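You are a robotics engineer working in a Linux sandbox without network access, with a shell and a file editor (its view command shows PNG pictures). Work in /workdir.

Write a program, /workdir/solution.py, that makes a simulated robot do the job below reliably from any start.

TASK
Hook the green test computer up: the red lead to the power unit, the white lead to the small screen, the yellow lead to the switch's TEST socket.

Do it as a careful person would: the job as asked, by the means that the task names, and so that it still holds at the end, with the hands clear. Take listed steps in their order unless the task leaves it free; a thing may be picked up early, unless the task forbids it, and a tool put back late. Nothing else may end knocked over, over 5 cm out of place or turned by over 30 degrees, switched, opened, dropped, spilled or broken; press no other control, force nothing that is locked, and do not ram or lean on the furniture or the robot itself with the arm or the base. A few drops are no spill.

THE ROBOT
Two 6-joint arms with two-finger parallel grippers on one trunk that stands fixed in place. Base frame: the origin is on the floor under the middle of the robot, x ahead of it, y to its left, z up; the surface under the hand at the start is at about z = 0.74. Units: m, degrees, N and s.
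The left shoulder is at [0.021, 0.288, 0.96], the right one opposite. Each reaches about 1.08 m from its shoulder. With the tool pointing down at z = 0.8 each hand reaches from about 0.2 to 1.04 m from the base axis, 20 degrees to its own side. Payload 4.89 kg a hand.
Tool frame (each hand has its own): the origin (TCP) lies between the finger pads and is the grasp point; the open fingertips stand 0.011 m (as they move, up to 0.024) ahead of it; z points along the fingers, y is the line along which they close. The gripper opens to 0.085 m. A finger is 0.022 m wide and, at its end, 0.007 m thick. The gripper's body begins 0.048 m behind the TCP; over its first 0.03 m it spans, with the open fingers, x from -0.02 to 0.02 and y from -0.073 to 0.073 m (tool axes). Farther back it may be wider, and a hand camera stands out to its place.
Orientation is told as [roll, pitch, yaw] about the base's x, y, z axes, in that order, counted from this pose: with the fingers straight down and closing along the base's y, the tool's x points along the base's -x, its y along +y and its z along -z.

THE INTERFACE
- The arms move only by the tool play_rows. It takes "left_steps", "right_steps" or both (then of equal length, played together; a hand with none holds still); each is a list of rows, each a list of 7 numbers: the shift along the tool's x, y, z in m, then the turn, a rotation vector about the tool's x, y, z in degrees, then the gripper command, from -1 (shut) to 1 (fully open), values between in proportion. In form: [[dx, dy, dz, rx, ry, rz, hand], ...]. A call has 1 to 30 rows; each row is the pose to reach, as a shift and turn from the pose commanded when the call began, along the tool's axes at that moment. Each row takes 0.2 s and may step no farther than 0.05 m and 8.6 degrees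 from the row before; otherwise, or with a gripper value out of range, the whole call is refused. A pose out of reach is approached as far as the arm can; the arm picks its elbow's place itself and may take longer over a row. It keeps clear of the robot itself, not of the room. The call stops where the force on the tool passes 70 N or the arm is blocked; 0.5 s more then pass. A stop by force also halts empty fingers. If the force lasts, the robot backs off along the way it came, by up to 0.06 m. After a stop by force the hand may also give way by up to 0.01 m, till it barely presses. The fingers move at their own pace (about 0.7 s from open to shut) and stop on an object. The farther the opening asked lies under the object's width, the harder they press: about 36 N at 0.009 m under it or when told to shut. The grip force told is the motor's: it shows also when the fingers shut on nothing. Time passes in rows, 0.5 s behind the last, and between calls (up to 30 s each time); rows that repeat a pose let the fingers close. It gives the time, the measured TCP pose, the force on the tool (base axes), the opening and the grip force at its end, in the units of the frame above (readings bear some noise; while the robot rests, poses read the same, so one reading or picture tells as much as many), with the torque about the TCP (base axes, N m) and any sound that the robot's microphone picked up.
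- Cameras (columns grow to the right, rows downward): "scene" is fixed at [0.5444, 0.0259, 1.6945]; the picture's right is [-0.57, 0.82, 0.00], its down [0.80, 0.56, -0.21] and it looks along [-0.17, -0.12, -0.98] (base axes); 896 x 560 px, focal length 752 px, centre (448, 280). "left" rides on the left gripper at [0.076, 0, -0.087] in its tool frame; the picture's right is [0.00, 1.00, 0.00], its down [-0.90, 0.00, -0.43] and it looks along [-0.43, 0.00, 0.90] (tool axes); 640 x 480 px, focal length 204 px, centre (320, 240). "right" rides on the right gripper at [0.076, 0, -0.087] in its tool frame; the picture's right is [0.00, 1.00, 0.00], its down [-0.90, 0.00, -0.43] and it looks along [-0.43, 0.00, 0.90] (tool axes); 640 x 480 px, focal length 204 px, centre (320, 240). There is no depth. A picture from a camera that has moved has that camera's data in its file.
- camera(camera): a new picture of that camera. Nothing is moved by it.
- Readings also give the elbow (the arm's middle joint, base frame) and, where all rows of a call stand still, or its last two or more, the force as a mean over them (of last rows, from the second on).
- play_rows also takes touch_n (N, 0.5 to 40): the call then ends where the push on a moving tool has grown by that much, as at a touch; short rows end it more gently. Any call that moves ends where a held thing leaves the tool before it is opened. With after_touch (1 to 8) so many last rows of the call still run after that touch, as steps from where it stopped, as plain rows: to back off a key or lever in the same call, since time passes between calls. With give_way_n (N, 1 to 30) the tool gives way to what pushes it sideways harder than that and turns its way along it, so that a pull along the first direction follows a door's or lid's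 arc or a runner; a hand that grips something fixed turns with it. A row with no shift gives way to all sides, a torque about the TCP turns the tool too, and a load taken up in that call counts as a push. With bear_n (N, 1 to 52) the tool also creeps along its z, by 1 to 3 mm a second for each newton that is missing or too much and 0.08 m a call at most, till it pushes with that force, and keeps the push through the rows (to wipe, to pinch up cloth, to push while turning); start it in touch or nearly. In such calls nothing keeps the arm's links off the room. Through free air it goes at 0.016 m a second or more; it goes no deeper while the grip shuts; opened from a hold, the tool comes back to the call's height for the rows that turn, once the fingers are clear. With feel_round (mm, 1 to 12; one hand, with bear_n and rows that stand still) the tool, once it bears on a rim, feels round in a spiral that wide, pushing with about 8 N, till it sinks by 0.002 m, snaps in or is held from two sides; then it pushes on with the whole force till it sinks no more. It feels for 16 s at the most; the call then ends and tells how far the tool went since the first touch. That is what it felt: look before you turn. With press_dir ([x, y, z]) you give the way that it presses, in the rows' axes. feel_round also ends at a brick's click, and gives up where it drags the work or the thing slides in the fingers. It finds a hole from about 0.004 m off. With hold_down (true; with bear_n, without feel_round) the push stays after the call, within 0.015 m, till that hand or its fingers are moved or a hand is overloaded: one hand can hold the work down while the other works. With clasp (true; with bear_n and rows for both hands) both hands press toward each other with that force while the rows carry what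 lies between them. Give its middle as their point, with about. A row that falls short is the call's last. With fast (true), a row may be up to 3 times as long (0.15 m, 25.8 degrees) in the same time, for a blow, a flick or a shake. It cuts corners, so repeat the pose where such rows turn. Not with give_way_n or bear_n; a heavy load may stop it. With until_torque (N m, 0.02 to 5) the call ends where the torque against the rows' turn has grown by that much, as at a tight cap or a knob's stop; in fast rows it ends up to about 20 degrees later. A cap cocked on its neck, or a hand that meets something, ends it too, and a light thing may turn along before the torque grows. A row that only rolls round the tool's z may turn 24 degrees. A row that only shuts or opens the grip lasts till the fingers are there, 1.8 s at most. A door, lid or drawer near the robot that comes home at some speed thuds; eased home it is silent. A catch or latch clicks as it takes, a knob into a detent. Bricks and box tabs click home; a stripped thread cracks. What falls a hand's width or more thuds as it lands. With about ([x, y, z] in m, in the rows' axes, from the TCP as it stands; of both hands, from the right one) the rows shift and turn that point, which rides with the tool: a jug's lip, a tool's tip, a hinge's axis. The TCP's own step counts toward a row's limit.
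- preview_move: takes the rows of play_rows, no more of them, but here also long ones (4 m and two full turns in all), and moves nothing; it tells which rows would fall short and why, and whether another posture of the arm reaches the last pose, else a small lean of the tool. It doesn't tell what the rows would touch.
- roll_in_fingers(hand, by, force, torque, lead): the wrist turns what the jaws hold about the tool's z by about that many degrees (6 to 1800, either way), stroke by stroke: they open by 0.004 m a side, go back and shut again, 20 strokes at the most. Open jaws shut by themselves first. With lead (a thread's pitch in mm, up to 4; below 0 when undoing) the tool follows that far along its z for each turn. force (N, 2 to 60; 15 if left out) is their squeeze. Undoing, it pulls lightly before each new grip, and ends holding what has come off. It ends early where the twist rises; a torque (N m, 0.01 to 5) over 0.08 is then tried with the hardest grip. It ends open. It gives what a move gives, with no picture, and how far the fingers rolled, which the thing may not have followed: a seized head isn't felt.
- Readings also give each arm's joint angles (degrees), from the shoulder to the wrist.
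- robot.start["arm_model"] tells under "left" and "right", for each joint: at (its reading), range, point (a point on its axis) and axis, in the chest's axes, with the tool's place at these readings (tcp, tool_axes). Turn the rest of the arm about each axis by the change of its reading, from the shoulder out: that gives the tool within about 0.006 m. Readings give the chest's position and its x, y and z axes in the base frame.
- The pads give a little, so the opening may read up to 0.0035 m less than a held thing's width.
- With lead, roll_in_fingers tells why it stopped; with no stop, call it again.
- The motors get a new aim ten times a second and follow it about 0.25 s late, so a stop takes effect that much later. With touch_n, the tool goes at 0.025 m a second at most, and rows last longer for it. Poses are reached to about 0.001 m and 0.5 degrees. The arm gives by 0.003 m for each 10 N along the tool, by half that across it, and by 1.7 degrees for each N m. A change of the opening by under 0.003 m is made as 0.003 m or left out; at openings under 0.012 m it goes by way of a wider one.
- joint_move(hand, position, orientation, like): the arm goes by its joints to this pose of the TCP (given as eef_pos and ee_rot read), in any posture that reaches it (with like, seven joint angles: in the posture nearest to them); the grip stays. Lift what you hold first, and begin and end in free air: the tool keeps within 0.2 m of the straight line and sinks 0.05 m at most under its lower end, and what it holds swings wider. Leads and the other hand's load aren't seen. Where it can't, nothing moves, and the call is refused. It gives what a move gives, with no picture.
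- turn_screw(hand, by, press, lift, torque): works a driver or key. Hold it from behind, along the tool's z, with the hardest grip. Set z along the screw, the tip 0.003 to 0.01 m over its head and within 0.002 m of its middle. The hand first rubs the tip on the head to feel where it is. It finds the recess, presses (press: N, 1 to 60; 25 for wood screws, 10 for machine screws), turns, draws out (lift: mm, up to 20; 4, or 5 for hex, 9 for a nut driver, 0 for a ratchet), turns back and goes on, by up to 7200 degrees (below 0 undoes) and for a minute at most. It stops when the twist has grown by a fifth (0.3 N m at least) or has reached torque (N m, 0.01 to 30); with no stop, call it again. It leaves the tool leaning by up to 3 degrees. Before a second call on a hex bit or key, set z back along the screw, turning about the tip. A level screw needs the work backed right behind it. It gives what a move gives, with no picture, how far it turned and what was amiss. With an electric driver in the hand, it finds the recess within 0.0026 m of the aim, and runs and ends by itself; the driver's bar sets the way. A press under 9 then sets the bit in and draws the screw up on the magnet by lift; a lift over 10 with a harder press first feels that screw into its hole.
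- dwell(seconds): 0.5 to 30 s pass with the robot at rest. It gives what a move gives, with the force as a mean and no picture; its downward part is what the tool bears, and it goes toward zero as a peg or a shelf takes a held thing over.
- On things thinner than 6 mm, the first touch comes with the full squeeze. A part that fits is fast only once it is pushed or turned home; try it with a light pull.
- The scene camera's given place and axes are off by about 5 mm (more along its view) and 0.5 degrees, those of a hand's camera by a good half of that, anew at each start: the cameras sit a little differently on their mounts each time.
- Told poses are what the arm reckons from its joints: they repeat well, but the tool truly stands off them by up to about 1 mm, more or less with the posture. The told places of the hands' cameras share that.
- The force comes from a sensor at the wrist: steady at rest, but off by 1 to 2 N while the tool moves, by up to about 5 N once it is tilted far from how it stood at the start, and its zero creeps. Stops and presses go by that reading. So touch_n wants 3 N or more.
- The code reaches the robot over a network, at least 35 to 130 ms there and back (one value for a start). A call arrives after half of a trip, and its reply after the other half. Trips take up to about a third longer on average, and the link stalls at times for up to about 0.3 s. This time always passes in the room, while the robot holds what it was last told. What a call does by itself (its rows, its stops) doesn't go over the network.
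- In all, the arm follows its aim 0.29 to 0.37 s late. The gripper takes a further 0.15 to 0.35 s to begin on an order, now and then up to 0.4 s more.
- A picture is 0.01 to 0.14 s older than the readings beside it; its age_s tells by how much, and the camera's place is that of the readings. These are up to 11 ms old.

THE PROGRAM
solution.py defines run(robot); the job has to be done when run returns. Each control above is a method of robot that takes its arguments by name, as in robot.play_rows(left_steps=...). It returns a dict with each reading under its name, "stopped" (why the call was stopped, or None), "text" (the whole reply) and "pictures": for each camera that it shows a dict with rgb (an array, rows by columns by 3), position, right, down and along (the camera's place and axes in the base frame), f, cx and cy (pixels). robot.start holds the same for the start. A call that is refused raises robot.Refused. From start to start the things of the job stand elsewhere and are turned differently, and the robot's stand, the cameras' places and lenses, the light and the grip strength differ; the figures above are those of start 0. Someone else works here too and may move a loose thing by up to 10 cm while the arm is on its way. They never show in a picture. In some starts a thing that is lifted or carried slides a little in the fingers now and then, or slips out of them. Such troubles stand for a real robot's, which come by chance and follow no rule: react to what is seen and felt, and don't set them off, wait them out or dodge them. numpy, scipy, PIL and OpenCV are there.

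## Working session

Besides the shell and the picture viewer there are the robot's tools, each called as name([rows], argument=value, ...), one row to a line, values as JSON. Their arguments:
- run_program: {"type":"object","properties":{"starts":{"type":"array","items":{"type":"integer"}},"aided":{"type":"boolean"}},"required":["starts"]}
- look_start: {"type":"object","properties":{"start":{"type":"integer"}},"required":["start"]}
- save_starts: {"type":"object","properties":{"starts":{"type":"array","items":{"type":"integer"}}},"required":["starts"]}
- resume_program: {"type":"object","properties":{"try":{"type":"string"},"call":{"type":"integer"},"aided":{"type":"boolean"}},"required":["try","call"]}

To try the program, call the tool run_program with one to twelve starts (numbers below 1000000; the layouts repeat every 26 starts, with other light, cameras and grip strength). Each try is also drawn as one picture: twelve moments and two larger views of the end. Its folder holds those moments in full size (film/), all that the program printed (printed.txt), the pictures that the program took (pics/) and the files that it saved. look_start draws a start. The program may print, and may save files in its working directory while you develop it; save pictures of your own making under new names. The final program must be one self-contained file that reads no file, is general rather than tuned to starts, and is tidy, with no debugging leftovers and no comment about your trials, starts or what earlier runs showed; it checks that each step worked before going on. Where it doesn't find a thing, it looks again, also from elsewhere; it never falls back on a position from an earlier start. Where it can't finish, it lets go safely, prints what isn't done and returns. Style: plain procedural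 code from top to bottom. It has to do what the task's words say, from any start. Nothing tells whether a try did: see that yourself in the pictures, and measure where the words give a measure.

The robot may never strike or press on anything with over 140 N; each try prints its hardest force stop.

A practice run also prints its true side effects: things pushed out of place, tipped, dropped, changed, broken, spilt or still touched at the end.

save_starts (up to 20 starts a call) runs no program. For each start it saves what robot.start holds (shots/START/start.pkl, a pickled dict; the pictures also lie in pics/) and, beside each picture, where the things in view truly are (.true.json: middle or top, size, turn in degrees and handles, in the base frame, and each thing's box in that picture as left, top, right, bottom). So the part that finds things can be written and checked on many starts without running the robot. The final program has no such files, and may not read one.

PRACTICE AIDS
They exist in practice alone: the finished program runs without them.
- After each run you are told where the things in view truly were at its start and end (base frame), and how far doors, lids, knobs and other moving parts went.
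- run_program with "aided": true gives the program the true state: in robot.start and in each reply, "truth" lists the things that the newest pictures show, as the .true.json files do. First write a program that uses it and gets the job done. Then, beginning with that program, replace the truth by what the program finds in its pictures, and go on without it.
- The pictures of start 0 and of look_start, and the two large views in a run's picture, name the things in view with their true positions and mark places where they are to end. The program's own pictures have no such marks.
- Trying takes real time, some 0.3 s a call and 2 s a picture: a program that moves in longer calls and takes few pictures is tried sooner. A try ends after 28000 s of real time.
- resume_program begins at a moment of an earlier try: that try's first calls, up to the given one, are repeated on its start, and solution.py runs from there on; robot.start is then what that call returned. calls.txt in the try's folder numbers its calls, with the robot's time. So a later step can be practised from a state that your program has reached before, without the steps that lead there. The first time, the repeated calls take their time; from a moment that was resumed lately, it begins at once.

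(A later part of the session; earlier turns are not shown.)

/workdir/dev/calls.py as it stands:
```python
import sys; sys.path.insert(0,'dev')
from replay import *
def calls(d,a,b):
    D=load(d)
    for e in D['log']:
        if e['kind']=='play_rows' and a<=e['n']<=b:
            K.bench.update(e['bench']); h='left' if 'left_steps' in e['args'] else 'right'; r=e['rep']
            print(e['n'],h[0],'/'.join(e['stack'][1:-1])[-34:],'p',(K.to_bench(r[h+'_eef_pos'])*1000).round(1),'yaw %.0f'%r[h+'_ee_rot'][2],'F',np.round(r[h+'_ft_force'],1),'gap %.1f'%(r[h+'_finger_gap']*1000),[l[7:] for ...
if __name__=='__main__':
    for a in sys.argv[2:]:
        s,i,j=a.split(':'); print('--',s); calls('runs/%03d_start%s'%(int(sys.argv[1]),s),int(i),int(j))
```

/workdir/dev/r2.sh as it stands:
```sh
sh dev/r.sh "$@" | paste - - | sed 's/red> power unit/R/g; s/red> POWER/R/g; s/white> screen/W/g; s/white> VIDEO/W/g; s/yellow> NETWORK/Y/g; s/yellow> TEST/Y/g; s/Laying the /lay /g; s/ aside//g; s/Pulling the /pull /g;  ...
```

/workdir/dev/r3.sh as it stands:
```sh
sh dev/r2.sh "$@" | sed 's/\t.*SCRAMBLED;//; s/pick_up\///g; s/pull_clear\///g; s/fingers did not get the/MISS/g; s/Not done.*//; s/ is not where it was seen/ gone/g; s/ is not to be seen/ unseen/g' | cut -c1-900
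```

run_program(starts=[312,313,314,315,316,317,318,319,320,321,322,323])

```text
start 312: the program ran to its end; ended at 519 s after 352 calls; force stops 0; side effects: none; picture: runs/022_start312/film.png
truly, at the start (base frame, m): red lead middle [0.446, 0.004, 0.743]; red plug middle [0.519, 0.073, 0.746], turned -75.0 degrees; red plug middle [0.539, -0.025, 0.746], turned -77.0 degrees; white lead middle [0.421, -0.122, 0.743]; white plug middle [0.525, 0.028, 0.746], turned -85.0 degrees; white plug middle [0.535, -0.261, 0.746], turned -89.0 degrees; yellow lead middle [0.456, -0.117, 0.743]; yellow plug middle [0.533, -0.073, 0.746], turned -89.0 degrees; yellow plug middle [0.534, -0.159, 0.746], turned -89.0 degrees; red tray middle [0.47, 0.285, 0.753], turned -90.0 degrees; pencil middle [0.685, 0.255, 0.744], turned 8.0 degrees; parts bin middle [0.69, 0.4, 0.802], turned -90.0 degrees; yellow clamp bar middle [0.36, 0.35, 0.745], turned -88.0 degrees; battery unit case middle [0.465, 0.46, 0.765], turned -90.0 degrees; used adapter board middle [0.745, 0.415, 0.748], turned -104.0 degrees; used adapter board middle [0.86, 0.245, 0.744], turned -142.0 degrees
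truly, at the end (base frame, m): red lead middle [0.471, 0.04, 0.767]; red plug middle [0.556, 0.09, 0.776], turned -90.0 degrees; red plug middle [0.555, -0.01, 0.776], turned -90.0 degrees; white lead middle [0.449, -0.205, 0.755]; white plug middle [0.554, -0.062, 0.776], turned -90.0 degrees; white plug middle [0.555, -0.35, 0.776], turned -90.0 degrees; yellow lead middle [0.48, -0.157, 0.768]; yellow plug middle [0.557, -0.114, 0.775], turned -90.0 degrees; yellow plug middle [0.556, -0.2, 0.776], turned -90.0 degrees; red tray middle [0.47, 0.285, 0.753], turned -90.0 degrees; parts bin middle [0.69, 0.4, 0.802], turned -90.0 degrees; pencil middle [0.685, 0.255, 0.744], turned 8.0 degrees
6 plugged; []

start 313: the program ran to its end; ended at 484 s after 320 calls; force stops 0; side effects: none; picture: runs/022_start313/film.png
truly, at the start (base frame, m): red lead middle [0.66, 0.052, 0.743]; red plug middle [0.739, 0.111, 0.746], turned -83.0 degrees; red plug middle [0.751, 0.012, 0.746], turned -83.0 degrees; white lead middle [0.637, -0.22, 0.743]; white plug middle [0.751, -0.08, 0.746], turned -92.0 degrees; white plug middle [0.74, -0.368, 0.746], turned -92.0 degrees; yellow lead middle [0.603, -0.063, 0.743]; yellow plug middle [0.687, -0.037, 0.746], turned -101.0 degrees; yellow plug middle [0.67, -0.121, 0.747], turned -102.0 degrees; red tray middle [0.72, 0.285, 0.753], turned -90.0 degrees; yellow clamp bar middle [0.61, 0.35, 0.745], turned -88.0 degrees; battery unit case middle [0.715, 0.46, 0.765], turned -90.0 degrees; pencil middle [0.935, 0.255, 0.744], turned 8.0 degrees; blue battery middle [0.612, 0.505, 0.749], turned -2.0 degrees; parts bin middle [0.94, 0.4, 0.802], turned -90.0 degrees
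truly, at the end (base frame, m): red lead middle [0.721, 0.04, 0.767]; red plug middle [0.806, 0.09, 0.776], turned -90.0 degrees; red plug middle [0.805, -0.01, 0.776], turned -90.0 degrees; white lead middle [0.699, -0.205, 0.755]; white plug middle [0.805, -0.062, 0.776], turned -90.0 degrees; white plug middle [0.805, -0.35, 0.776], turned -90.0 degrees; yellow lead middle [0.73, -0.157, 0.77]; yellow plug middle [0.807, -0.114, 0.776], turned -90.0 degrees; yellow plug middle [0.806, -0.2, 0.776], turned -90.0 degrees; yellow clamp bar middle [0.61, 0.35, 0.745], turned -88.0 degrees; battery unit case middle [0.715, 0.46, 0.765], turned -90.0 degrees; red tray middle [0.72, 0.285, 0.753], turned -90.0 degrees
6 plugged; []

start 314: the program ran to its end; ended at 469 s after 315 calls; force stops 0; side effects: none; picture: runs/022_start314/film.png
truly, at the start (base frame, m): red lead middle [0.693, -0.07, 0.749]; red plug middle [0.754, 0.007, 0.746], turned -69.0 degrees; red plug middle [0.79, -0.086, 0.746], turned -69.0 degrees; white lead middle [0.552, -0.113, 0.737]; white plug middle [0.696, -0.006, 0.746], turned -107.0 degrees; white plug middle [0.614, -0.283, 0.746], turned -106.0 degrees; yellow lead middle [0.666, -0.224, 0.743]; yellow plug middle [0.753, -0.206, 0.746], turned -107.0 degrees; yellow plug middle [0.728, -0.288, 0.746], turned -107.0 degrees; yellow clamp bar middle [0.61, 0.3, 0.745], turned -88.0 degrees; red tray middle [0.72, 0.235, 0.753], turned -90.0 degrees; battery unit case middle [0.715, 0.41, 0.765], turned -90.0 degrees; blue battery middle [0.612, 0.455, 0.749], turned -2.0 degrees
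truly, at the end (base frame, m): red lead middle [0.72, -0.009, 0.774]; red plug middle [0.806, 0.04, 0.776], turned -90.0 degrees; red plug middle [0.805, -0.06, 0.776], turned -90.0 degrees; white lead middle [0.699, -0.255, 0.755]; white plug middle [0.805, -0.112, 0.776], turned -90.0 degrees; white plug middle [0.805, -0.4, 0.776], turned -90.0 degrees; yellow lead middle [0.73, -0.207, 0.767]; yellow plug middle [0.807, -0.164, 0.776], turned -90.0 degrees; yellow plug middle [0.807, -0.25, 0.775], turned -90.0 degrees; yellow clamp bar middle [0.61, 0.3, 0.745], turned -88.0 degrees; battery unit case middle [0.715, 0.41, 0.765], turned -90.0 degrees; red tray middle [0.72, 0.235, 0.753], turned -90.0 degrees
6 plugged; []

start 315: the program ran to its end; ended at 530 s after 350 calls; force stops 0; side effects: none; picture: runs/022_start315/film.png
truly, at the start (base frame, m): red lead middle [0.657, 0.005, 0.743]; red plug middle [0.738, 0.062, 0.746], turned -85.0 degrees; red plug middle [0.746, -0.037, 0.746], turned -85.0 degrees; white lead middle [0.524, -0.061, 0.741]; white plug middle [0.676, 0.035, 0.746], turned -111.0 degrees; white plug middle [0.573, -0.235, 0.746], turned -111.0 degrees; yellow lead middle [0.634, -0.159, 0.743]; yellow plug middle [0.69, -0.09, 0.746], turned -68.0 degrees; yellow plug middle [0.722, -0.17, 0.746], turned -68.0 degrees; red tray middle [0.67, 0.285, 0.753], turned -90.0 degrees; yellow clamp bar middle [0.56, 0.35, 0.745], turned -88.0 degrees; battery unit case middle [0.665, 0.46, 0.765], turned -90.0 degrees
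truly, at the end (base frame, m): red lead middle [0.67, 0.04, 0.767]; red plug middle [0.755, 0.09, 0.776], turned -90.0 degrees; red plug middle [0.755, -0.01, 0.776], turned -90.0 degrees; white lead middle [0.649, -0.205, 0.755]; white plug middle [0.755, -0.062, 0.776], turned -90.0 degrees; white plug middle [0.755, -0.35, 0.776], turned -90.0 degrees; yellow lead middle [0.68, -0.157, 0.769]; yellow plug middle [0.757, -0.114, 0.776], turned -90.0 degrees; yellow plug middle [0.757, -0.2, 0.776], turned -90.0 degrees; yellow clamp bar middle [0.56, 0.35, 0.745], turned -88.0 degrees; red tray middle [0.67, 0.285, 0.753], turned -90.0 degrees
6 plugged; []

start 316: the program ran to its end; ended at 531 s after 357 calls; force stops 0; side effects: none; picture: runs/022_start316/film.png
truly, at the start (base frame, m): red lead middle [0.447, -0.039, 0.743]; red plug middle [0.524, 0.022, 0.746], turned -82.0 degrees; red plug middle [0.538, -0.077, 0.746], turned -82.0 degrees; white lead middle [0.311, -0.047, 0.739]; white plug middle [0.462, 0.051, 0.746], turned -110.0 degrees; white plug middle [0.362, -0.22, 0.746], turned -110.0 degrees; yellow lead middle [0.453, -0.225, 0.743]; yellow plug middle [0.525, -0.174, 0.746], turned -84.0 degrees; yellow plug middle [0.534, -0.259, 0.746], turned -84.0 degrees; pencil middle [0.685, 0.255, 0.744], turned 8.0 degrees; red tray middle [0.47, 0.285, 0.753], turned -90.0 degrees; parts bin middle [0.69, 0.4, 0.802], turned -90.0 degrees; used adapter board middle [0.86, 0.245, 0.744], turned -142.0 degrees; used adapter board middle [0.745, 0.415, 0.748], turned -104.0 degrees; yellow clamp bar middle [0.36, 0.35, 0.745], turned -88.0 degrees; battery unit case middle [0.465, 0.46, 0.765], turned -90.0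 degrees
truly, at the end (base frame, m): red lead middle [0.473, 0.037, 0.758]; red plug middle [0.556, 0.09, 0.776], turned -90.0 degrees; red plug middle [0.556, -0.01, 0.776], turned -90.0 degrees; white lead middle [0.449, -0.206, 0.756]; white plug middle [0.555, -0.062, 0.777], turned -90.0 degrees; white plug middle [0.555, -0.35, 0.776], turned -90.0 degrees; yellow lead middle [0.48, -0.157, 0.77]; yellow plug middle [0.557, -0.114, 0.776], turned -90.0 degrees; yellow plug middle [0.557, -0.2, 0.776], turned -90.0 degrees; red tray middle [0.47, 0.285, 0.753], turned -90.0 degrees; parts bin middle [0.69, 0.4, 0.802], turned -90.0 degrees; pencil middle [0.685, 0.255, 0.744], turned 8.0 degrees
6 plugged; []

start 317: the program ran to its end; ended at 444 s after 301 calls; force stops 0; side effects: none; picture: runs/022_start317/film.png
truly, at the start (base frame, m): red lead middle [0.721, -0.022, 0.749]; red plug middle [0.774, 0.061, 0.746], turned -64.0 degrees; red plug middle [0.818, -0.029, 0.746], turned -64.0 degrees; white lead middle [0.666, -0.195, 0.743]; white plug middle [0.762, -0.043, 0.746], turned -86.0 degrees; white plug middle [0.784, -0.33, 0.746], turned -86.0 degrees; yellow lead middle [0.715, -0.128, 0.743]; yellow plug middle [0.799, -0.101, 0.746], turned -101.0 degrees; yellow plug middle [0.783, -0.185, 0.746], turned -101.0 degrees; red tray middle [0.77, 0.285, 0.753], turned -90.0 degrees; yellow clamp bar middle [0.66, 0.35, 0.745], turned -88.0 degrees; battery unit case middle [0.765, 0.46, 0.765], turned -90.0 degrees; blue battery middle [0.662, 0.505, 0.749], turned -2.0 degrees; pencil middle [0.985, 0.255, 0.744], turned 8.0 degrees
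truly, at the end (base frame, m): red lead middle [0.772, 0.038, 0.774]; red plug middle [0.856, 0.09, 0.776], turned -90.0 degrees; red plug middle [0.855, -0.01, 0.776], turned -90.0 degrees; white lead middle [0.748, -0.205, 0.756]; white plug middle [0.854, -0.062, 0.776], turned -90.0 degrees; white plug middle [0.854, -0.35, 0.776], turned -90.0 degrees; yellow lead middle [0.78, -0.157, 0.77]; yellow plug middle [0.857, -0.114, 0.776], turned -90.0 degrees; yellow plug middle [0.856, -0.2, 0.776], turned -90.0 degrees; yellow clamp bar middle [0.66, 0.35, 0.745], turned -88.0 degrees; battery unit case middle [0.765, 0.46, 0.765], turned -90.0 degrees; red tray middle [0.77, 0.285, 0.753], turned -90.0 degrees
6 plugged; []

start 318: the program ran to its end; ended at 590 s after 377 calls; force stops 0; side effects: none; picture: runs/022_start318/film.png
truly, at the start (base frame, m): red lead middle [0.607, 0.056, 0.743]; red plug middle [0.706, 0.063, 0.746], turned -116.0 degrees; red plug middle [0.661, -0.027, 0.746], turned -116.0 degrees; white lead middle [0.553, -0.193, 0.743]; white plug middle [0.684, -0.07, 0.746], turned -100.0 degrees; white plug middle [0.635, -0.353, 0.746], turned -100.0 degrees; yellow lead middle [0.649, -0.151, 0.743]; yellow plug middle [0.737, -0.145, 0.746], turned -115.0 degrees; yellow plug middle [0.7, -0.223, 0.746], turned -115.0 degrees; red tray middle [0.67, 0.285, 0.753], turned -90.0 degrees; yellow clamp bar middle [0.56, 0.35, 0.745], turned -88.0 degrees
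truly, at the end (base frame, m): red lead middle [0.671, 0.041, 0.765]; red plug middle [0.755, 0.09, 0.775], turned -90.0 degrees; red plug middle [0.755, -0.01, 0.776], turned -90.0 degrees; white lead middle [0.649, -0.205, 0.756]; white plug middle [0.754, -0.062, 0.776], turned -90.0 degrees; white plug middle [0.755, -0.35, 0.776], turned -90.0 degrees; yellow lead middle [0.68, -0.157, 0.768]; yellow plug middle [0.757, -0.114, 0.775], turned -90.0 degrees; yellow plug middle [0.757, -0.2, 0.776], turned -90.0 degrees; yellow clamp bar middle [0.56, 0.35, 0.745], turned -88.0 degrees; battery unit case middle [0.665, 0.46, 0.765], turned -90.0 degrees; red tray middle [0.67, 0.285, 0.753], turned -90.0 degrees
6 plugged; []

start 319: the program ran to its end; ended at 434 s after 286 calls; force stops 0; side effects: none; picture: runs/022_start319/film.png
truly, at the start (base frame, m): red lead middle [0.726, -0.05, 0.743]; red plug middle [0.79, 0.026, 0.746], turned -70.0 degrees; red plug middle [0.824, -0.068, 0.746], turned -70.0 degrees; white lead middle [0.611, -0.251, 0.74]; white plug middle [0.67, -0.081, 0.746], turned -73.0 degrees; white plug middle [0.757, -0.356, 0.746], turned -72.0 degrees; yellow lead middle [0.754, -0.258, 0.743]; yellow plug middle [0.837, -0.226, 0.746], turned -98.0 degrees; yellow plug middle [0.825, -0.312, 0.746], turned -98.0 degrees; yellow clamp bar middle [0.66, 0.3, 0.745], turned -88.0 degrees; red tray middle [0.77, 0.235, 0.753], turned -90.0 degrees; blue battery middle [0.662, 0.455, 0.749], turned -2.0 degrees; battery unit case middle [0.765, 0.41, 0.765], turned -90.0 degrees
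truly, at the end (base frame, m): red lead middle [0.77, -0.01, 0.768]; red plug middle [0.854, 0.04, 0.776], turned -90.0 degrees; red plug middle [0.855, -0.06, 0.776], turned -90.0 degrees; white lead middle [0.749, -0.256, 0.756]; white plug middle [0.855, -0.112, 0.776], turned -90.0 degrees; white plug middle [0.855, -0.4, 0.776], turned -90.0 degrees; yellow lead middle [0.78, -0.206, 0.767]; yellow plug middle [0.857, -0.164, 0.775], turned -90.0 degrees; yellow plug middle [0.856, -0.25, 0.776], turned -90.0 degrees; yellow clamp bar middle [0.66, 0.3, 0.745], turned -88.0 degrees; blue battery middle [0.662, 0.455, 0.749], turned -2.0 degrees; battery unit case middle [0.765, 0.41, 0.765], turned -90.0 degrees; red tray middle [0.77, 0.235, 0.753], turned -90.0 degrees
6 plugged; []

start 320: the program ran to its end; ended at 442 s after 302 calls; force stops 0; side effects: none; picture: runs/022_start320/film.png
truly, at the start (base frame, m): red lead middle [0.737, 0.08, 0.743]; red plug middle [0.833, 0.096, 0.746], turned -110.0 degrees; red plug middle [0.799, 0.002, 0.746], turned -112.0 degrees; white lead middle [0.649, -0.149, 0.743]; white plug middle [0.725, 0.013, 0.746], turned -79.0 degrees; white plug middle [0.785, -0.268, 0.746], turned -78.0 degrees; yellow lead middle [0.739, -0.136, 0.743]; yellow plug middle [0.828, -0.136, 0.746], turned -119.0 degrees; yellow plug middle [0.786, -0.211, 0.746], turned -119.0 degrees; yellow clamp bar middle [0.66, 0.35, 0.745], turned -88.0 degrees; red tray middle [0.77, 0.285, 0.753], turned -90.0 degrees; battery unit case middle [0.765, 0.46, 0.765], turned -90.0 degrees; blue battery middle [0.662, 0.505, 0.749], turned -2.0 degrees
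truly, at the end (base frame, m): red lead middle [0.771, 0.04, 0.767]; red plug middle [0.855, 0.09, 0.776], turned -90.0 degrees; red plug middle [0.855, -0.01, 0.776], turned -90.0 degrees; white lead middle [0.749, -0.205, 0.756]; white plug middle [0.855, -0.062, 0.776], turned -90.0 degrees; white plug middle [0.855, -0.35, 0.776], turned -90.0 degrees; yellow lead middle [0.78, -0.157, 0.769]; yellow plug middle [0.857, -0.114, 0.776], turned -90.0 degrees; yellow plug middle [0.857, -0.2, 0.776], turned -90.0 degrees; yellow clamp bar middle [0.66, 0.35, 0.745], turned -88.0 degrees; battery unit case middle [0.765, 0.46, 0.765], turned -90.0 degrees; red tray middle [0.77, 0.285, 0.753], turned -90.0 degrees
6 plugged; []

start 321: the program ran to its end; ended at 436 s after 305 calls; force stops 0; side effects: none; picture: runs/022_start321/film.png
truly, at the start (base frame, m): red lead middle [0.637, 0.054, 0.743]; red plug middle [0.735, 0.049, 0.746], turned -123.0 degrees; red plug middle [0.68, -0.035, 0.746], turned -123.0 degrees; white lead middle [0.645, -0.267, 0.743]; white plug middle [0.763, -0.131, 0.746], turned -94.0 degrees; white plug middle [0.743, -0.418, 0.746], turned -94.0 degrees; yellow lead middle [0.705, -0.187, 0.743]; yellow plug middle [0.793, -0.19, 0.746], turned -121.0 degrees; yellow plug middle [0.749, -0.263, 0.746], turned -121.0 degrees; red tray middle [0.72, 0.235, 0.753], turned -90.0 degrees; yellow clamp bar middle [0.61, 0.3, 0.745], turned -88.0 degrees; pencil middle [0.935, 0.205, 0.744], turned 8.0 degrees; battery unit case middle [0.715, 0.41, 0.765], turned -90.0 degrees; blue battery middle [0.612, 0.455, 0.749], turned -2.0 degrees; parts bin middle [0.94, 0.35, 0.802], turned -90.0 degrees
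truly, at the end (base frame, m): red lead middle [0.72, -0.009, 0.765]; red plug middle [0.805, 0.04, 0.776], turned -90.0 degrees; red plug middle [0.804, -0.06, 0.775], turned -90.0 degrees; white lead middle [0.699, -0.255, 0.756]; white plug middle [0.805, -0.112, 0.776], turned -90.0 degrees; white plug middle [0.805, -0.4, 0.776], turned -90.0 degrees; yellow lead middle [0.73, -0.207, 0.77]; yellow plug middle [0.807, -0.164, 0.776], turned -90.0 degrees; yellow plug middle [0.807, -0.25, 0.776], turned -90.0 degrees; yellow clamp bar middle [0.61, 0.3, 0.745], turned -88.0 degrees; battery unit case middle [0.715, 0.41, 0.765], turned -90.0 degrees; red tray middle [0.72, 0.235, 0.753], turned -90.0 degrees
6 plugged; []

start 322: the program ran to its end; ended at 468 s after 326 calls; force stops 0; side effects: none; picture: runs/022_start322/film.png
truly, at the start (base frame, m): red lead middle [0.631, 0.008, 0.744]; red plug middle [0.683, 0.097, 0.746], turned -60.0 degrees; red plug middle [0.734, -0.013, 0.746], turned -74.0 degrees; white lead middle [0.594, -0.027, 0.742]; white plug middle [0.755, 0.024, 0.746], turned -129.0 degrees; white plug middle [0.605, -0.218, 0.746], turned -135.0 degrees; yellow lead middle [0.71, -0.154, 0.743]; yellow plug middle [0.798, -0.144, 0.746], turned -112.0 degrees; yellow plug middle [0.765, -0.223, 0.746], turned -112.0 degrees; red tray middle [0.72, 0.285, 0.753], turned -90.0 degrees; yellow clamp bar middle [0.61, 0.35, 0.745], turned -88.0 degrees; pencil middle [0.935, 0.255, 0.744], turned 8.0 degrees; battery unit case middle [0.715, 0.46, 0.765], turned -90.0 degrees
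truly, at the end (base frame, m): red lead middle [0.72, 0.04, 0.768]; red plug middle [0.804, 0.09, 0.776], turned -90.0 degrees; red plug middle [0.805, -0.01, 0.776], turned -90.0 degrees; white lead middle [0.699, -0.205, 0.756]; white plug middle [0.805, -0.062, 0.776], turned -90.0 degrees; white plug middle [0.805, -0.35, 0.776], turned -90.0 degrees; yellow lead middle [0.729, -0.157, 0.769]; yellow plug middle [0.806, -0.114, 0.776], turned -90.0 degrees; yellow plug middle [0.807, -0.2, 0.776], turned -90.0 degrees; yellow clamp bar middle [0.61, 0.35, 0.745], turned -88.0 degrees; battery unit case middle [0.715, 0.46, 0.765], turned -90.0 degrees; red tray middle [0.72, 0.285, 0.753], turned -90.0 degrees
6 plugged; []

start 323: the program ran to its end; ended at 483 s after 325 calls; force stops 0; side effects: none; picture: runs/022_start323/film.png
truly, at the start (base frame, m): red lead middle [0.722, 0.007, 0.743]; red plug middle [0.787, 0.081, 0.746], turned -70.0 degrees; red plug middle [0.819, -0.013, 0.746], turned -71.0 degrees; white lead middle [0.705, -0.076, 0.743]; white plug middle [0.839, 0.032, 0.746], turned -105.0 degrees; white plug middle [0.783, -0.248, 0.746], turned -111.0 degrees; yellow lead middle [0.752, -0.149, 0.743]; yellow plug middle [0.815, -0.087, 0.746], turned -75.0 degrees; yellow plug middle [0.838, -0.17, 0.746], turned -75.0 degrees; red tray middle [0.77, 0.285, 0.753], turned -90.0 degrees; yellow clamp bar middle [0.66, 0.35, 0.745], turned -88.0 degrees; battery unit case middle [0.765, 0.46, 0.765], turned -90.0 degrees; blue battery middle [0.662, 0.505, 0.749], turned -2.0 degrees; pencil middle [0.985, 0.255, 0.744], turned 8.0 degrees
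truly, at the end (base frame, m): red lead middle [0.771, 0.04, 0.767]; red plug middle [0.855, 0.09, 0.776], turned -90.0 degrees; red plug middle [0.856, -0.01, 0.776], turned -90.0 degrees; white lead middle [0.749, -0.205, 0.756]; white plug middle [0.855, -0.062, 0.776], turned -90.0 degrees; white plug middle [0.855, -0.35, 0.776], turned -90.0 degrees; yellow lead middle [0.78, -0.157, 0.77]; yellow plug middle [0.857, -0.114, 0.776], turned -90.0 degrees; yellow plug middle [0.857, -0.2, 0.776], turned -90.0 degrees; yellow clamp bar middle [0.66, 0.35, 0.745], turned -88.0 degrees; battery unit case middle [0.765, 0.46, 0.765], turned -90.0 degrees; red tray middle [0.77, 0.285, 0.753], turned -90.0 degrees
6 plugged; []
```

```bash
cd /workdir && sh dev/r3.sh 022
```

```text
312 (L0) t=519 pics 48	    lay yellow; lay yellow; lay white; R; R; W; W; Y; Y
313 (L1) t=484 pics 45	    lay yellow; [#93 STOP pinch/move]; lay yellow; R; R; W; W; Y; Y
314 (L2) t=468 pics 44	    pull white; lay white; R; R; W; W; Y; Y
315 (L3) t=530 pics 53	    lay yellow; lay white; R; R; W; W; Y; Y
316 (L4) t=531 pics 48	    lay white; [#102 STOP push_home/carry/rise/shift: stopped in row 7 (left hand): the held t]; red did not go home: power unit; R; pull red; R; W; W; Y; Y
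317 (L5) t=444 pics 42	    lay yellow; R; R; W; W; Y; Y
318 (L6) t=590 pics 50	    red did not go home: power unit; [#152 STOP put_down/shift ]; R; R; W; W; Y; Y
319 (L7) t=434 pics 38	    R; R; W; W; Y; Y
320 (L8) t=442 pics 42	    lay white; R; R; W; W; Y; Y
321 (L9) t=436 pics 41	    R; R; W; W; pull yellow; Y; Y
322 (L10) t=468 pics 45	    R; R; W; pull white; W; pull yellow; Y; Y
323 (L11) t=484 pics 45	    lay yellow; lay white; R; R; W; W; Y; Y
```

run_program(starts=[324,325,326,327,328,329,330,331,332,333,334,335])

```text
start 324: the program ran to its end; ended at 476 s after 304 calls; force stops 0; side effects: none; picture: runs/023_start324/film.png
truly, at the start (base frame, m): red lead middle [0.65, -0.029, 0.743]; red plug middle [0.705, 0.053, 0.746], turned -64.0 degrees; red plug middle [0.749, -0.037, 0.746], turned -64.0 degrees; white lead middle [0.7, -0.227, 0.743]; white plug middle [0.806, -0.082, 0.746], turned -87.0 degrees; white plug middle [0.813, -0.368, 0.746], turned -90.0 degrees; yellow lead middle [0.711, -0.179, 0.743]; yellow plug middle [0.792, -0.139, 0.746], turned -92.0 degrees; yellow plug middle [0.785, -0.224, 0.746], turned -92.0 degrees; red tray middle [0.77, 0.285, 0.753], turned -90.0 degrees; yellow clamp bar middle [0.66, 0.35, 0.745], turned -88.0 degrees; battery unit case middle [0.765, 0.46, 0.765], turned -90.0 degrees; pencil middle [0.985, 0.255, 0.744], turned 8.0 degrees; blue battery middle [0.662, 0.505, 0.749], turned -2.0 degrees
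truly, at the end (base frame, m): red lead middle [0.771, 0.04, 0.767]; red plug middle [0.856, 0.09, 0.776], turned -90.0 degrees; red plug middle [0.855, -0.01, 0.776], turned -90.0 degrees; white lead middle [0.749, -0.206, 0.755]; white plug middle [0.855, -0.062, 0.776], turned -90.0 degrees; white plug middle [0.855, -0.35, 0.776], turned -90.0 degrees; yellow lead middle [0.78, -0.157, 0.769]; yellow plug middle [0.856, -0.114, 0.776], turned -90.0 degrees; yellow plug middle [0.857, -0.2, 0.776], turned -90.0 degrees; yellow clamp bar middle [0.66, 0.35, 0.745], turned -88.0 degrees; battery unit case middle [0.765, 0.46, 0.765], turned -90.0 degrees; red tray middle [0.77, 0.285, 0.753], turned -90.0 degrees
6 plugged; []

start 325: the program ran to its end; ended at 418 s after 283 calls; force stops 0; side effects: none; picture: runs/023_start325/film.png
truly, at the start (base frame, m): red lead middle [0.71, 0.057, 0.743]; red plug middle [0.798, 0.101, 0.746], turned -93.0 degrees; red plug middle [0.792, 0.002, 0.746], turned -93.0 degrees; white lead middle [0.64, -0.151, 0.742]; white plug middle [0.79, -0.051, 0.746], turned -109.0 degrees; white plug middle [0.695, -0.323, 0.746], turned -109.0 degrees; yellow lead middle [0.701, -0.165, 0.743]; yellow plug middle [0.787, -0.144, 0.746], turned -105.0 degrees; yellow plug middle [0.764, -0.227, 0.746], turned -105.0 degrees; red tray middle [0.77, 0.285, 0.753], turned -90.0 degrees; yellow clamp bar middle [0.66, 0.35, 0.745], turned -88.0 degrees; battery unit case middle [0.765, 0.46, 0.765], turned -90.0 degrees; blue battery middle [0.662, 0.505, 0.749], turned -2.0 degrees; pencil middle [0.985, 0.255, 0.744], turned 8.0 degrees; parts bin middle [0.99, 0.4, 0.802], turned -90.0 degrees
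truly, at the end (base frame, m): red lead middle [0.77, 0.041, 0.767]; red plug middle [0.855, 0.09, 0.776], turned -90.0 degrees; red plug middle [0.854, -0.01, 0.776], turned -90.0 degrees; white lead middle [0.749, -0.205, 0.755]; white plug middle [0.855, -0.062, 0.776], turned -90.0 degrees; white plug middle [0.855, -0.35, 0.776], turned -90.0 degrees; yellow lead middle [0.78, -0.157, 0.769]; yellow plug middle [0.857, -0.114, 0.776], turned -90.0 degrees; yellow plug middle [0.857, -0.2, 0.776], turned -90.0 degrees; yellow clamp bar middle [0.66, 0.35, 0.745], turned -88.0 degrees; battery unit case middle [0.765, 0.46, 0.765], turned -90.0 degrees; red tray middle [0.77, 0.285, 0.753], turned -90.0 degrees
6 plugged; []

start 326: the program ran to its end; ended at 431 s after 300 calls; force stops 0; side effects: none; picture: runs/023_start326/film.png
truly, at the start (base frame, m): red lead middle [0.646, -0.045, 0.743]; red plug middle [0.739, -0.013, 0.746], turned -101.0 degrees; red plug middle [0.72, -0.111, 0.746], turned -101.0 degrees; white lead middle [0.621, -0.321, 0.743]; white plug middle [0.722, -0.172, 0.746], turned -87.0 degrees; white plug middle [0.736, -0.46, 0.746], turned -87.0 degrees; yellow lead middle [0.675, -0.267, 0.743]; yellow plug middle [0.749, -0.219, 0.746], turned -86.0 degrees; yellow plug middle [0.755, -0.304, 0.746], turned -86.0 degrees; red tray middle [0.72, 0.185, 0.753], turned -90.0 degrees; yellow clamp bar middle [0.61, 0.25, 0.745], turned -88.0 degrees; battery unit case middle [0.715, 0.36, 0.765], turned -90.0 degrees; blue battery middle [0.612, 0.405, 0.749], turned -2.0 degrees; pencil middle [0.935, 0.155, 0.744], turned 8.0 degrees; parts bin middle [0.94, 0.3, 0.802], turned -90.0 degrees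; insulating tape middle [0.845, 0.44, 0.749], turned -90.0 degrees
truly, at the end (base frame, m): red lead middle [0.721, -0.06, 0.767]; red plug middle [0.805, -0.01, 0.776], turned -90.0 degrees; red plug middle [0.806, -0.11, 0.776], turned -90.0 degrees; white lead middle [0.699, -0.305, 0.755]; white plug middle [0.805, -0.162, 0.776], turned -90.0 degrees; white plug middle [0.805, -0.45, 0.776], turned -90.0 degrees; yellow lead middle [0.73, -0.257, 0.769]; yellow plug middle [0.807, -0.214, 0.776], turned -90.0 degrees; yellow plug middle [0.807, -0.3, 0.776], turned -90.0 degrees; blue battery middle [0.612, 0.405, 0.749], turned -2.0 degrees; yellow clamp bar middle [0.61, 0.25, 0.745], turned -88.0 degrees; battery unit case middle [0.715, 0.36, 0.765], turned -90.0 degrees; red tray middle [0.72, 0.185, 0.753], turned -90.0 degrees
6 plugged; []

start 327: the program ran to its end; ended at 546 s after 373 calls; force stops 0; side effects: none; picture: runs/023_start327/film.png
truly, at the start (base frame, m): red lead middle [0.668, -0.018, 0.744]; red plug middle [0.76, 0.018, 0.746], turned -99.0 degrees; red plug middle [0.745, -0.082, 0.746], turned -99.0 degrees; white lead middle [0.701, -0.161, 0.743]; white plug middle [0.815, -0.022, 0.746], turned -92.0 degrees; white plug middle [0.803, -0.31, 0.746], turned -92.0 degrees; yellow lead middle [0.72, -0.1, 0.743]; yellow plug middle [0.805, -0.077, 0.746], turned -104.0 degrees; yellow plug middle [0.784, -0.161, 0.746], turned -104.0 degrees; yellow clamp bar middle [0.66, 0.3, 0.745], turned -88.0 degrees; red tray middle [0.77, 0.235, 0.753], turned -90.0 degrees; battery unit case middle [0.765, 0.41, 0.765], turned -90.0 degrees; blue battery middle [0.662, 0.455, 0.749], turned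 -2.0 degrees; pencil middle [0.985, 0.205, 0.744], turned 8.0 degrees; parts bin middle [0.99, 0.35, 0.802], turned -90.0 degrees; insulating tape middle [0.895, 0.49, 0.749], turned -90.0 degrees
truly, at the end (base frame, m): red lead middle [0.77, -0.01, 0.768]; red plug middle [0.855, 0.04, 0.776], turned -90.0 degrees; red plug middle [0.855, -0.06, 0.776], turned -90.0 degrees; white lead middle [0.749, -0.255, 0.755]; white plug middle [0.855, -0.112, 0.776], turned -90.0 degrees; white plug middle [0.855, -0.4, 0.776], turned -90.0 degrees; yellow lead middle [0.78, -0.207, 0.77]; yellow plug middle [0.857, -0.164, 0.776], turned -90.0 degrees; yellow plug middle [0.857, -0.25, 0.776], turned -90.0 degrees; yellow clamp bar middle [0.66, 0.3, 0.745], turned -88.0 degrees; battery unit case middle [0.765, 0.41, 0.765], turned -90.0 degrees; red tray middle [0.77, 0.235, 0.753], turned -90.0 degrees
6 plugged; []

start 328: the program ran to its end; ended at 458 s after 296 calls; force stops 0; side effects: none; picture: runs/023_start328/film.png
truly, at the start (base frame, m): red lead middle [0.683, 0.071, 0.743]; red plug middle [0.779, 0.093, 0.746], turned -107.0 degrees; red plug middle [0.75, -0.002, 0.746], turned -107.0 degrees; white lead middle [0.719, -0.124, 0.743]; white plug middle [0.821, 0.027, 0.746], turned -85.0 degrees; white plug middle [0.834, -0.26, 0.746], turned -87.0 degrees; yellow lead middle [0.695, -0.181, 0.745]; yellow plug middle [0.773, -0.137, 0.746], turned -89.0 degrees; yellow plug middle [0.773, -0.223, 0.747], turned -90.0 degrees; yellow clamp bar middle [0.66, 0.35, 0.745], turned -88.0 degrees; red tray middle [0.77, 0.285, 0.753], turned -90.0 degrees
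truly, at the end (base frame, m): red lead middle [0.771, 0.041, 0.766]; red plug middle [0.856, 0.09, 0.776], turned -90.0 degrees; red plug middle [0.855, -0.01, 0.776], turned -90.0 degrees; white lead middle [0.761, -0.207, 0.759]; white plug middle [0.854, -0.062, 0.776], turned -91.0 degrees; white plug middle [0.855, -0.35, 0.776], turned -90.0 degrees; yellow lead middle [0.781, -0.158, 0.767]; yellow plug middle [0.857, -0.114, 0.776], turned -90.0 degrees; yellow plug middle [0.857, -0.2, 0.776], turned -90.0 degrees; yellow clamp bar middle [0.66, 0.35, 0.745], turned -88.0 degrees; battery unit case middle [0.765, 0.46, 0.765], turned -90.0 degrees; red tray middle [0.77, 0.285, 0.753], turned -90.0 degrees
6 plugged; []

start 329: the program ran to its end; ended at 644 s after 448 calls; force stops 0; side effects: none; picture: runs/023_start329/film.png
truly, at the start (base frame, m): red lead middle [0.729, -0.018, 0.743]; red plug middle [0.783, 0.064, 0.746], turned -64.0 degrees; red plug middle [0.827, -0.026, 0.746], turned -64.0 degrees; white lead middle [0.773, -0.312, 0.743]; white plug middle [0.853, -0.15, 0.746], turned -79.0 degrees; white plug middle [0.907, -0.433, 0.746], turned -79.0 degrees; yellow lead middle [0.707, -0.102, 0.744]; yellow plug middle [0.766, -0.036, 0.747], turned -71.0 degrees; yellow plug middle [0.794, -0.118, 0.746], turned -71.0 degrees; yellow clamp bar middle [0.66, 0.35, 0.745], turned -88.0 degrees; red tray middle [0.77, 0.285, 0.753], turned -90.0 degrees; battery unit case middle [0.765, 0.46, 0.765], turned -90.0 degrees; blue battery middle [0.662, 0.505, 0.749], turned -2.0 degrees
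truly, at the end (base frame, m): red lead middle [0.77, 0.04, 0.767]; red plug middle [0.855, 0.09, 0.776], turned -90.0 degrees; red plug middle [0.855, -0.01, 0.776], turned -90.0 degrees; white lead middle [0.761, -0.204, 0.759]; white plug middle [0.855, -0.062, 0.776], turned -91.0 degrees; white plug middle [0.855, -0.35, 0.776], turned -90.0 degrees; yellow lead middle [0.78, -0.158, 0.766]; yellow plug middle [0.857, -0.114, 0.776], turned -90.0 degrees; yellow plug middle [0.856, -0.2, 0.776], turned -90.0 degrees; yellow clamp bar middle [0.66, 0.35, 0.745], turned -88.0 degrees; battery unit case middle [0.765, 0.46, 0.765], turned -90.0 degrees; red tray middle [0.77, 0.285, 0.753], turned -90.0 degrees
6 plugged; []

start 330: the program ran to its end; ended at 414 s after 292 calls; force stops 0; side effects: none; picture: runs/023_start330/film.png
truly, at the start (base frame, m): red lead middle [0.556, -0.057, 0.743]; red plug middle [0.654, -0.045, 0.746], turned -113.0 degrees; red plug middle [0.614, -0.137, 0.746], turned -113.0 degrees; white lead middle [0.598, -0.321, 0.743]; white plug middle [0.684, -0.162, 0.746], turned -82.0 degrees; white plug middle [0.726, -0.447, 0.746], turned -82.0 degrees; yellow lead middle [0.624, -0.264, 0.743]; yellow plug middle [0.689, -0.205, 0.746], turned -77.0 degrees; yellow plug middle [0.709, -0.288, 0.746], turned -76.0 degrees; red tray middle [0.67, 0.185, 0.753], turned -90.0 degrees; yellow clamp bar middle [0.56, 0.25, 0.745], turned -88.0 degrees; battery unit case middle [0.665, 0.36, 0.765], turned -90.0 degrees
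truly, at the end (base frame, m): red lead middle [0.67, -0.06, 0.767]; red plug middle [0.755, -0.01, 0.776], turned -90.0 degrees; red plug middle [0.755, -0.11, 0.776], turned -90.0 degrees; white lead middle [0.649, -0.305, 0.754]; white plug middle [0.755, -0.162, 0.775], turned -90.0 degrees; white plug middle [0.755, -0.45, 0.776], turned -90.0 degrees; yellow lead middle [0.68, -0.257, 0.769]; yellow plug middle [0.757, -0.214, 0.776], turned -90.0 degrees; yellow plug middle [0.757, -0.3, 0.776], turned -90.0 degrees; yellow clamp bar middle [0.56, 0.25, 0.745], turned -88.0 degrees; battery unit case middle [0.665, 0.36, 0.765], turned -90.0 degrees; red tray middle [0.67, 0.185, 0.753], turned -90.0 degrees
6 plugged; []

start 331: the program ran to its end; ended at 414 s after 276 calls; force stops 0; side effects: none; picture: runs/023_start331/film.png
truly, at the start (base frame, m): red lead middle [0.681, -0.012, 0.743]; red plug middle [0.756, 0.052, 0.746], turned -80.0 degrees; red plug middle [0.773, -0.046, 0.746], turned -80.0 degrees; white lead middle [0.643, -0.221, 0.743]; white plug middle [0.773, -0.097, 0.746], turned -100.0 degrees; white plug middle [0.726, -0.381, 0.746], turned -99.0 degrees; yellow lead middle [0.718, -0.234, 0.743]; yellow plug middle [0.801, -0.204, 0.746], turned -100.0 degrees; yellow plug middle [0.786, -0.289, 0.746], turned -100.0 degrees; yellow clamp bar middle [0.66, 0.3, 0.745], turned -88.0 degrees; red tray middle [0.77, 0.235, 0.753], turned -90.0 degrees
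truly, at the end (base frame, m): red lead middle [0.77, -0.01, 0.767]; red plug middle [0.855, 0.04, 0.776], turned -90.0 degrees; red plug middle [0.855, -0.06, 0.776], turned -90.0 degrees; white lead middle [0.748, -0.255, 0.756]; white plug middle [0.855, -0.112, 0.776], turned -90.0 degrees; white plug middle [0.854, -0.4, 0.776], turned -90.0 degrees; yellow lead middle [0.78, -0.208, 0.77]; yellow plug middle [0.856, -0.164, 0.776], turned -90.0 degrees; yellow plug middle [0.857, -0.25, 0.776], turned -90.0 degrees; yellow clamp bar middle [0.66, 0.3, 0.745], turned -88.0 degrees; battery unit case middle [0.765, 0.41, 0.765], turned -90.0 degrees; red tray middle [0.77, 0.235, 0.753], turned -90.0 degrees
6 plugged; []

start 332: the program ran to its end; ended at 520 s after 343 calls; force stops 0; side effects: none; picture: runs/023_start332/film.png
truly, at the start (base frame, m): red lead middle [0.694, 0.03, 0.744]; red plug middle [0.774, 0.087, 0.746], turned -85.0 degrees; red plug middle [0.783, -0.013, 0.746], turned -85.0 degrees; white lead middle [0.689, -0.07, 0.743]; white plug middle [0.835, 0.036, 0.746], turned -107.0 degrees; white plug middle [0.75, -0.239, 0.746], turned -107.0 degrees; yellow lead middle [0.75, -0.17, 0.743]; yellow plug middle [0.804, -0.1, 0.746], turned -67.0 degrees; yellow plug middle [0.838, -0.18, 0.746], turned -67.0 degrees; red tray middle [0.77, 0.285, 0.753], turned -90.0 degrees; yellow clamp bar middle [0.66, 0.35, 0.745], turned -88.0 degrees; battery unit case middle [0.765, 0.46, 0.765], turned -90.0 degrees; blue battery middle [0.662, 0.505, 0.749], turned -2.0 degrees; parts bin middle [0.99, 0.4, 0.802], turned -90.0 degrees; pencil middle [0.985, 0.255, 0.744], turned 8.0 degrees; insulating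 tape middle [0.895, 0.54, 0.749], turned -90.0 degrees
truly, at the end (base frame, m): red lead middle [0.77, 0.04, 0.767]; red plug middle [0.854, 0.09, 0.776], turned -90.0 degrees; red plug middle [0.855, -0.01, 0.776], turned -90.0 degrees; white lead middle [0.749, -0.206, 0.754]; white plug middle [0.855, -0.062, 0.776], turned -90.0 degrees; white plug middle [0.855, -0.35, 0.775], turned -90.0 degrees; yellow lead middle [0.78, -0.157, 0.77]; yellow plug middle [0.857, -0.114, 0.776], turned -90.0 degrees; yellow plug middle [0.856, -0.2, 0.776], turned -90.0 degrees; yellow clamp bar middle [0.66, 0.35, 0.745], turned -88.0 degrees; battery unit case middle [0.765, 0.46, 0.765], turned -90.0 degrees; red tray middle [0.77, 0.285, 0.753], turned -90.0 degrees
6 plugged; []

start 333: the program ran to its end; ended at 476 s after 332 calls; force stops 0; side effects: none; picture: runs/023_start333/film.png
truly, at the start (base frame, m): red lead middle [0.712, 0.081, 0.743]; red plug middle [0.806, 0.11, 0.746], turned -103.0 degrees; red plug middle [0.784, 0.012, 0.746], turned -103.0 degrees; white lead middle [0.66, -0.234, 0.743]; white plug middle [0.735, -0.07, 0.746], turned -78.0 degrees; white plug middle [0.796, -0.351, 0.746], turned -78.0 degrees; yellow lead middle [0.695, -0.189, 0.743]; yellow plug middle [0.75, -0.12, 0.746], turned -68.0 degrees; yellow plug middle [0.782, -0.2, 0.746], turned -68.0 degrees; yellow clamp bar middle [0.66, 0.35, 0.745], turned -88.0 degrees; red tray middle [0.77, 0.285, 0.753], turned -90.0 degrees
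truly, at the end (base frame, m): red lead middle [0.77, 0.04, 0.767]; red plug middle [0.855, 0.09, 0.776], turned -90.0 degrees; red plug middle [0.855, -0.01, 0.776], turned -90.0 degrees; white lead middle [0.749, -0.205, 0.755]; white plug middle [0.855, -0.062, 0.776], turned -90.0 degrees; white plug middle [0.855, -0.35, 0.776], turned -90.0 degrees; yellow lead middle [0.78, -0.157, 0.77]; yellow plug middle [0.857, -0.114, 0.776], turned -90.0 degrees; yellow plug middle [0.857, -0.2, 0.776], turned -90.0 degrees; yellow clamp bar middle [0.66, 0.35, 0.745], turned -88.0 degrees; battery unit case middle [0.765, 0.46, 0.765], turned -90.0 degrees; red tray middle [0.77, 0.285, 0.753], turned -90.0 degrees
6 plugged; []

start 334: the program ran to its end; ended at 418 s after 298 calls; force stops 0; side effects: none; picture: runs/023_start334/film.png
truly, at the start (base frame, m): red lead middle [0.686, 0.069, 0.743]; red plug middle [0.782, 0.093, 0.746], turned -106.0 degrees; red plug middle [0.754, -0.003, 0.746], turned -106.0 degrees; white lead middle [0.648, -0.226, 0.743]; white plug middle [0.706, -0.056, 0.746], turned -72.0 degrees; white plug middle [0.795, -0.33, 0.746], turned -72.0 degrees; yellow lead middle [0.692, -0.214, 0.743]; yellow plug middle [0.752, -0.148, 0.746], turned -72.0 degrees; yellow plug middle [0.779, -0.23, 0.746], turned -72.0 degrees; yellow clamp bar middle [0.61, 0.35, 0.745], turned -88.0 degrees; red tray middle [0.72, 0.285, 0.753], turned -90.0 degrees
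truly, at the end (base frame, m): red lead middle [0.72, 0.04, 0.767]; red plug middle [0.804, 0.09, 0.776], turned -90.0 degrees; red plug middle [0.805, -0.01, 0.776], turned -90.0 degrees; white lead middle [0.699, -0.206, 0.755]; white plug middle [0.805, -0.062, 0.776], turned -90.0 degrees; white plug middle [0.804, -0.35, 0.775], turned -90.0 degrees; yellow lead middle [0.73, -0.157, 0.77]; yellow plug middle [0.807, -0.114, 0.776], turned -90.0 degrees; yellow plug middle [0.807, -0.2, 0.776], turned -90.0 degrees; yellow clamp bar middle [0.61, 0.35, 0.745], turned -88.0 degrees; battery unit case middle [0.715, 0.46, 0.765], turned -90.0 degrees; red tray middle [0.72, 0.285, 0.753], turned -90.0 degrees
6 plugged; []

start 335: the program ran to its end; ended at 493 s after 323 calls; force stops 0; side effects: none; picture: runs/023_start335/film.png
truly, at the start (base frame, m): red lead middle [0.623, 0.032, 0.743]; red plug middle [0.692, 0.101, 0.746], turned -75.0 degrees; red plug middle [0.718, 0.005, 0.746], turned -75.0 degrees; white lead middle [0.553, -0.182, 0.743]; white plug middle [0.679, -0.054, 0.746], turned -98.0 degrees; white plug middle [0.642, -0.339, 0.746], turned -97.0 degrees; yellow lead middle [0.585, -0.113, 0.743]; yellow plug middle [0.673, -0.101, 0.746], turned -112.0 degrees; yellow plug middle [0.641, -0.181, 0.746], turned -112.0 degrees; red tray middle [0.67, 0.285, 0.753], turned -90.0 degrees; yellow clamp bar middle [0.56, 0.35, 0.745], turned -88.0 degrees
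truly, at the end (base frame, m): red lead middle [0.671, 0.04, 0.767]; red plug middle [0.756, 0.09, 0.776], turned -90.0 degrees; red plug middle [0.755, -0.01, 0.776], turned -90.0 degrees; white lead middle [0.649, -0.205, 0.756]; white plug middle [0.755, -0.062, 0.776], turned -90.0 degrees; white plug middle [0.755, -0.35, 0.776], turned -90.0 degrees; yellow lead middle [0.68, -0.157, 0.767]; yellow plug middle [0.757, -0.114, 0.775], turned -90.0 degrees; yellow plug middle [0.757, -0.2, 0.776], turned -90.0 degrees; yellow clamp bar middle [0.56, 0.35, 0.745], turned -88.0 degrees; battery unit case middle [0.665, 0.46, 0.765], turned -90.0 degrees; red tray middle [0.67, 0.285, 0.753], turned -90.0 degrees
6 plugged; []
```

```bash
cd /workdir && sh dev/r3.sh 023; python dev/calls.py 22 316:97:104 318:88:156 | cut -c1-150 | awk 'NR<12 || NR%2==0' ; python dev/story.py 23 329 328:"[-3,-2,-1]"
```

```text
324 (L12) t=476 pics 47	    R; R; W; W; Y; Y
325 (L13) t=418 pics 39	    R; R; W; W; Y; Y
326 (L14) t=431 pics 47	    R; R; W; W; Y; Y
327 (L15) t=546 pics 56	    R; R; lay yellow; lay yellow; W; pull white; W; Y; Y
328 (L16) t=458 pics 42	    R; R; W; pull white; W; Y; Y
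329 (L17) t=644 pics 67	    lay yellow; pull yellow; pull yellow; lay yellow; R; R; pull white; W; pull white; pull white; W; Y; Y
330 (L18) t=414 pics 42	    lay yellow; R; R; W; W; Y; Y
331 (L19) t=414 pics 38	    R; R; W; W; Y; Y
332 (L20) t=520 pics 53	    lay yellow; R; R; W; pull white; W; Y; Y
333 (L21) t=476 pics 50	    lay yellow; R; R; W; W; Y; Y
334 (L22) t=418 pics 42	    R; R; pull white; W; W; Y; Y
335 (L23) t=493 pics 45	    lay yellow; lay yellow; R; R; W; W; Y; Y
-- 316
99 l connect/handle/pick_up/pinch/move p [-49.1  83.   90.4] yaw 7 F [-0.2  0.1  0.1] gap 25.5  
100 l connect/handle/pick_up/pinch/move p [-49.3  83.4  24.6] yaw 7 F [ 0.3 -0.1  0.4] gap 25.5  
101 l nnect/handle/pick_up/pinch/set_gap p [-49.3  83.4  24.6] yaw 7 F [ 0.3 -0.3  0.6] gap 11.9  
102 l /handle/push_home/carry/rise/shift p [-49.9  83.2  90.5] yaw 7 F [ 0.2  0.1 -0.5] gap 0.0  ng left the tool; the commanded pose is now the measu
103 l ect/handle/put_down/let_go/set_gap p [-49.9  83.2  90.5] yaw 7 F [ 0.1  0.1 -0.5] gap 9.9  
104 l /<genexpr>/travel/go_to_rest/shift p [-59.6  83.2 131.1] yaw 7 F [ 0.4  0.7 -0.6] gap 85.3  
-- 318
89 r /feel_table/travel/go_to_rest/move p [-264.4 -299.9  309.6] yaw 0 F [-0.3 -0.1 -0.5] gap 85.2  
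91 l nect/handle/feel_table/travel/move p [-70.1  70.6  89.3] yaw 0 F [-0.3  0.3  0.1] gap 85.2  
92 l connect/handle/feel_table/move p [-69.6  70.6  29.2] yaw 0 F [-0.2  0.1  0.8] gap 15.2  
93 l connect/handle/feel_table/move p [-69.9  70.3  24. ] yaw 0 F [ 0.1 -0.1  1.2] gap 15.2  ose now lies on the row's line, as far along as the tool 
95 l nnect/handle/feel_table/rise/shift p [-70.   70.6  89.8] yaw 0 F [ 0.3  0.1 -0.3] gap 15.2  
100 l connect/handle/pick_up/pinch/move p [-67.2 125.3  90.3] yaw -26 F [ 0.1 -0.2  0.2] gap 25.6  
102 l nnect/handle/pick_up/pinch/set_gap p [-67.5 125.   24.7] yaw -26 F [0.  0.4 0.3] gap 12.0  
104 l onnect/handle/push_home/carry/move p [-33.1 150.   90. ] yaw -0 F [-0.6 -0.1 -0.2] gap 12.0  
106 l connect/handle/push_home/move p [-28.5 150.6  54.4] yaw 0 F [-0.4  0.3 -0.2] gap 12.0  
108 l ct/handle/push_home/press_in/shift p [-25.1 150.5  54.1] yaw 0 F [-2.4  0.1 -1. ] gap 12.0  
110 l ct/handle/push_home/press_in/shift p [-23.4 150.   52.1] yaw 0 F [-8.5 -0.8 -2. ] gap 12.0  
112 l ct/handle/push_home/press_in/shift p [-22.9 149.8  52.7] yaw -0 F [-18.9   0.5   0.6] gap 12.0  
114 l connect/handle/push_home/move p [-28.5 150.1  56. ] yaw -0 F [ 0.  -0.3 -0.2] gap 12.0  
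116 l ct/handle/push_home/press_in/shift p [-25.8 150.3  55.4] yaw -0 F [-4.3  0.5 -0.3] gap 12.0  
118 l ct/handle/push_home/press_in/shift p [-24.3 150.4  54.2] yaw -0 F [-10.3   1.3  -3.1] gap 12.0  
120 l ct/handle/push_home/press_in/shift p [-22.8 150.   53.3] yaw -0 F [-18.3   0.1  -1.6] gap 12.0  
122 l connect/handle/push_home/move p [-28.7 150.4  52.8] yaw -0 F [0.1 0.1 0.2] gap 12.0  
124 l ct/handle/push_home/press_in/shift p [-25.3 150.1  52.4] yaw -0 F [-1.8 -0.5 -0.5] gap 12.0  
126 l ct/handle/push_home/press_in/shift p [-23.7 150.1  52.7] yaw -0 F [-10.9  -0.2   1.4] gap 12.0  
128 l connect/handle/push_home/move p [-28.7 150.3  52.7] yaw -0 F [ 0.8 -0.3 -0.1] gap 12.0  
130 l connect/handle/push_home/move p [-28.7 152.5  54.2] yaw -0 F [ 0.8 -0.2 -0.3] gap 12.0  
132 l ct/handle/push_home/press_in/shift p [-26.9 151.3  54.3] yaw -0 F [ 0.2 -0.3 -0.2] gap 12.0  
134 l ct/handle/push_home/press_in/shift p [-23.7 150.3  52.6] yaw -0 F [-4.4 -3.4 -2.1] gap 12.0  
136 l ct/handle/push_home/press_in/shift p [-23.1 150.3  53. ] yaw -0 F [-14.2  -2.8   0.1] gap 12.0  
138 l connect/handle/push_home/move p [-28.5 148.5  54.6] yaw -0 F [0.  0.  0.1] gap 12.0  
140 l ct/handle/push_home/press_in/shift p [-25.1 148.3  54.5] yaw 0 F [-1.7  1.  -0.2] gap 12.0  
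142 l ct/handle/push_home/press_in/shift p [-23.4 149.6  53.2] yaw 0 F [-11.2   4.6   0.1] gap 12.0  
144 l connect/handle/push_home/move p [-28.3 148.8  53.8] yaw 0 F [ 0.3 -0.2 -0.2] gap 12.0  
146 l ct/handle/push_home/press_in/shift p [-26.9 149.9  57.6] yaw 0 F [-0.2 -0.2  0.2] gap 12.0  
148 l ct/handle/push_home/press_in/shift p [-25.8 150.4  57.8] yaw 0 F [-11.7   1.6   1.6] gap 12.0  
150 l connect/handle/push_home/move p [-28.1 150.3  57.5] yaw 0 F [0.1 0.1 0.1] gap 12.0  
152 l connect/handle/put_down/shift p [-60.8 150.7  31.6] yaw 0 F [ 0.3 -0.1  1.5] gap 12.0  ose now lies on the row's line, as far along as the tool 
154 l connect/handle/put_down/shift p [-59.6 150.5  27.1] yaw 0 F [ 1.4 -0.3  6.2] gap 12.0  
156 l /handle/put_down/let_go/rise/shift p [-60.8 150.9  87.4] yaw 0 F [ 0.1 -0.4 -0.3] gap 21.6  
```

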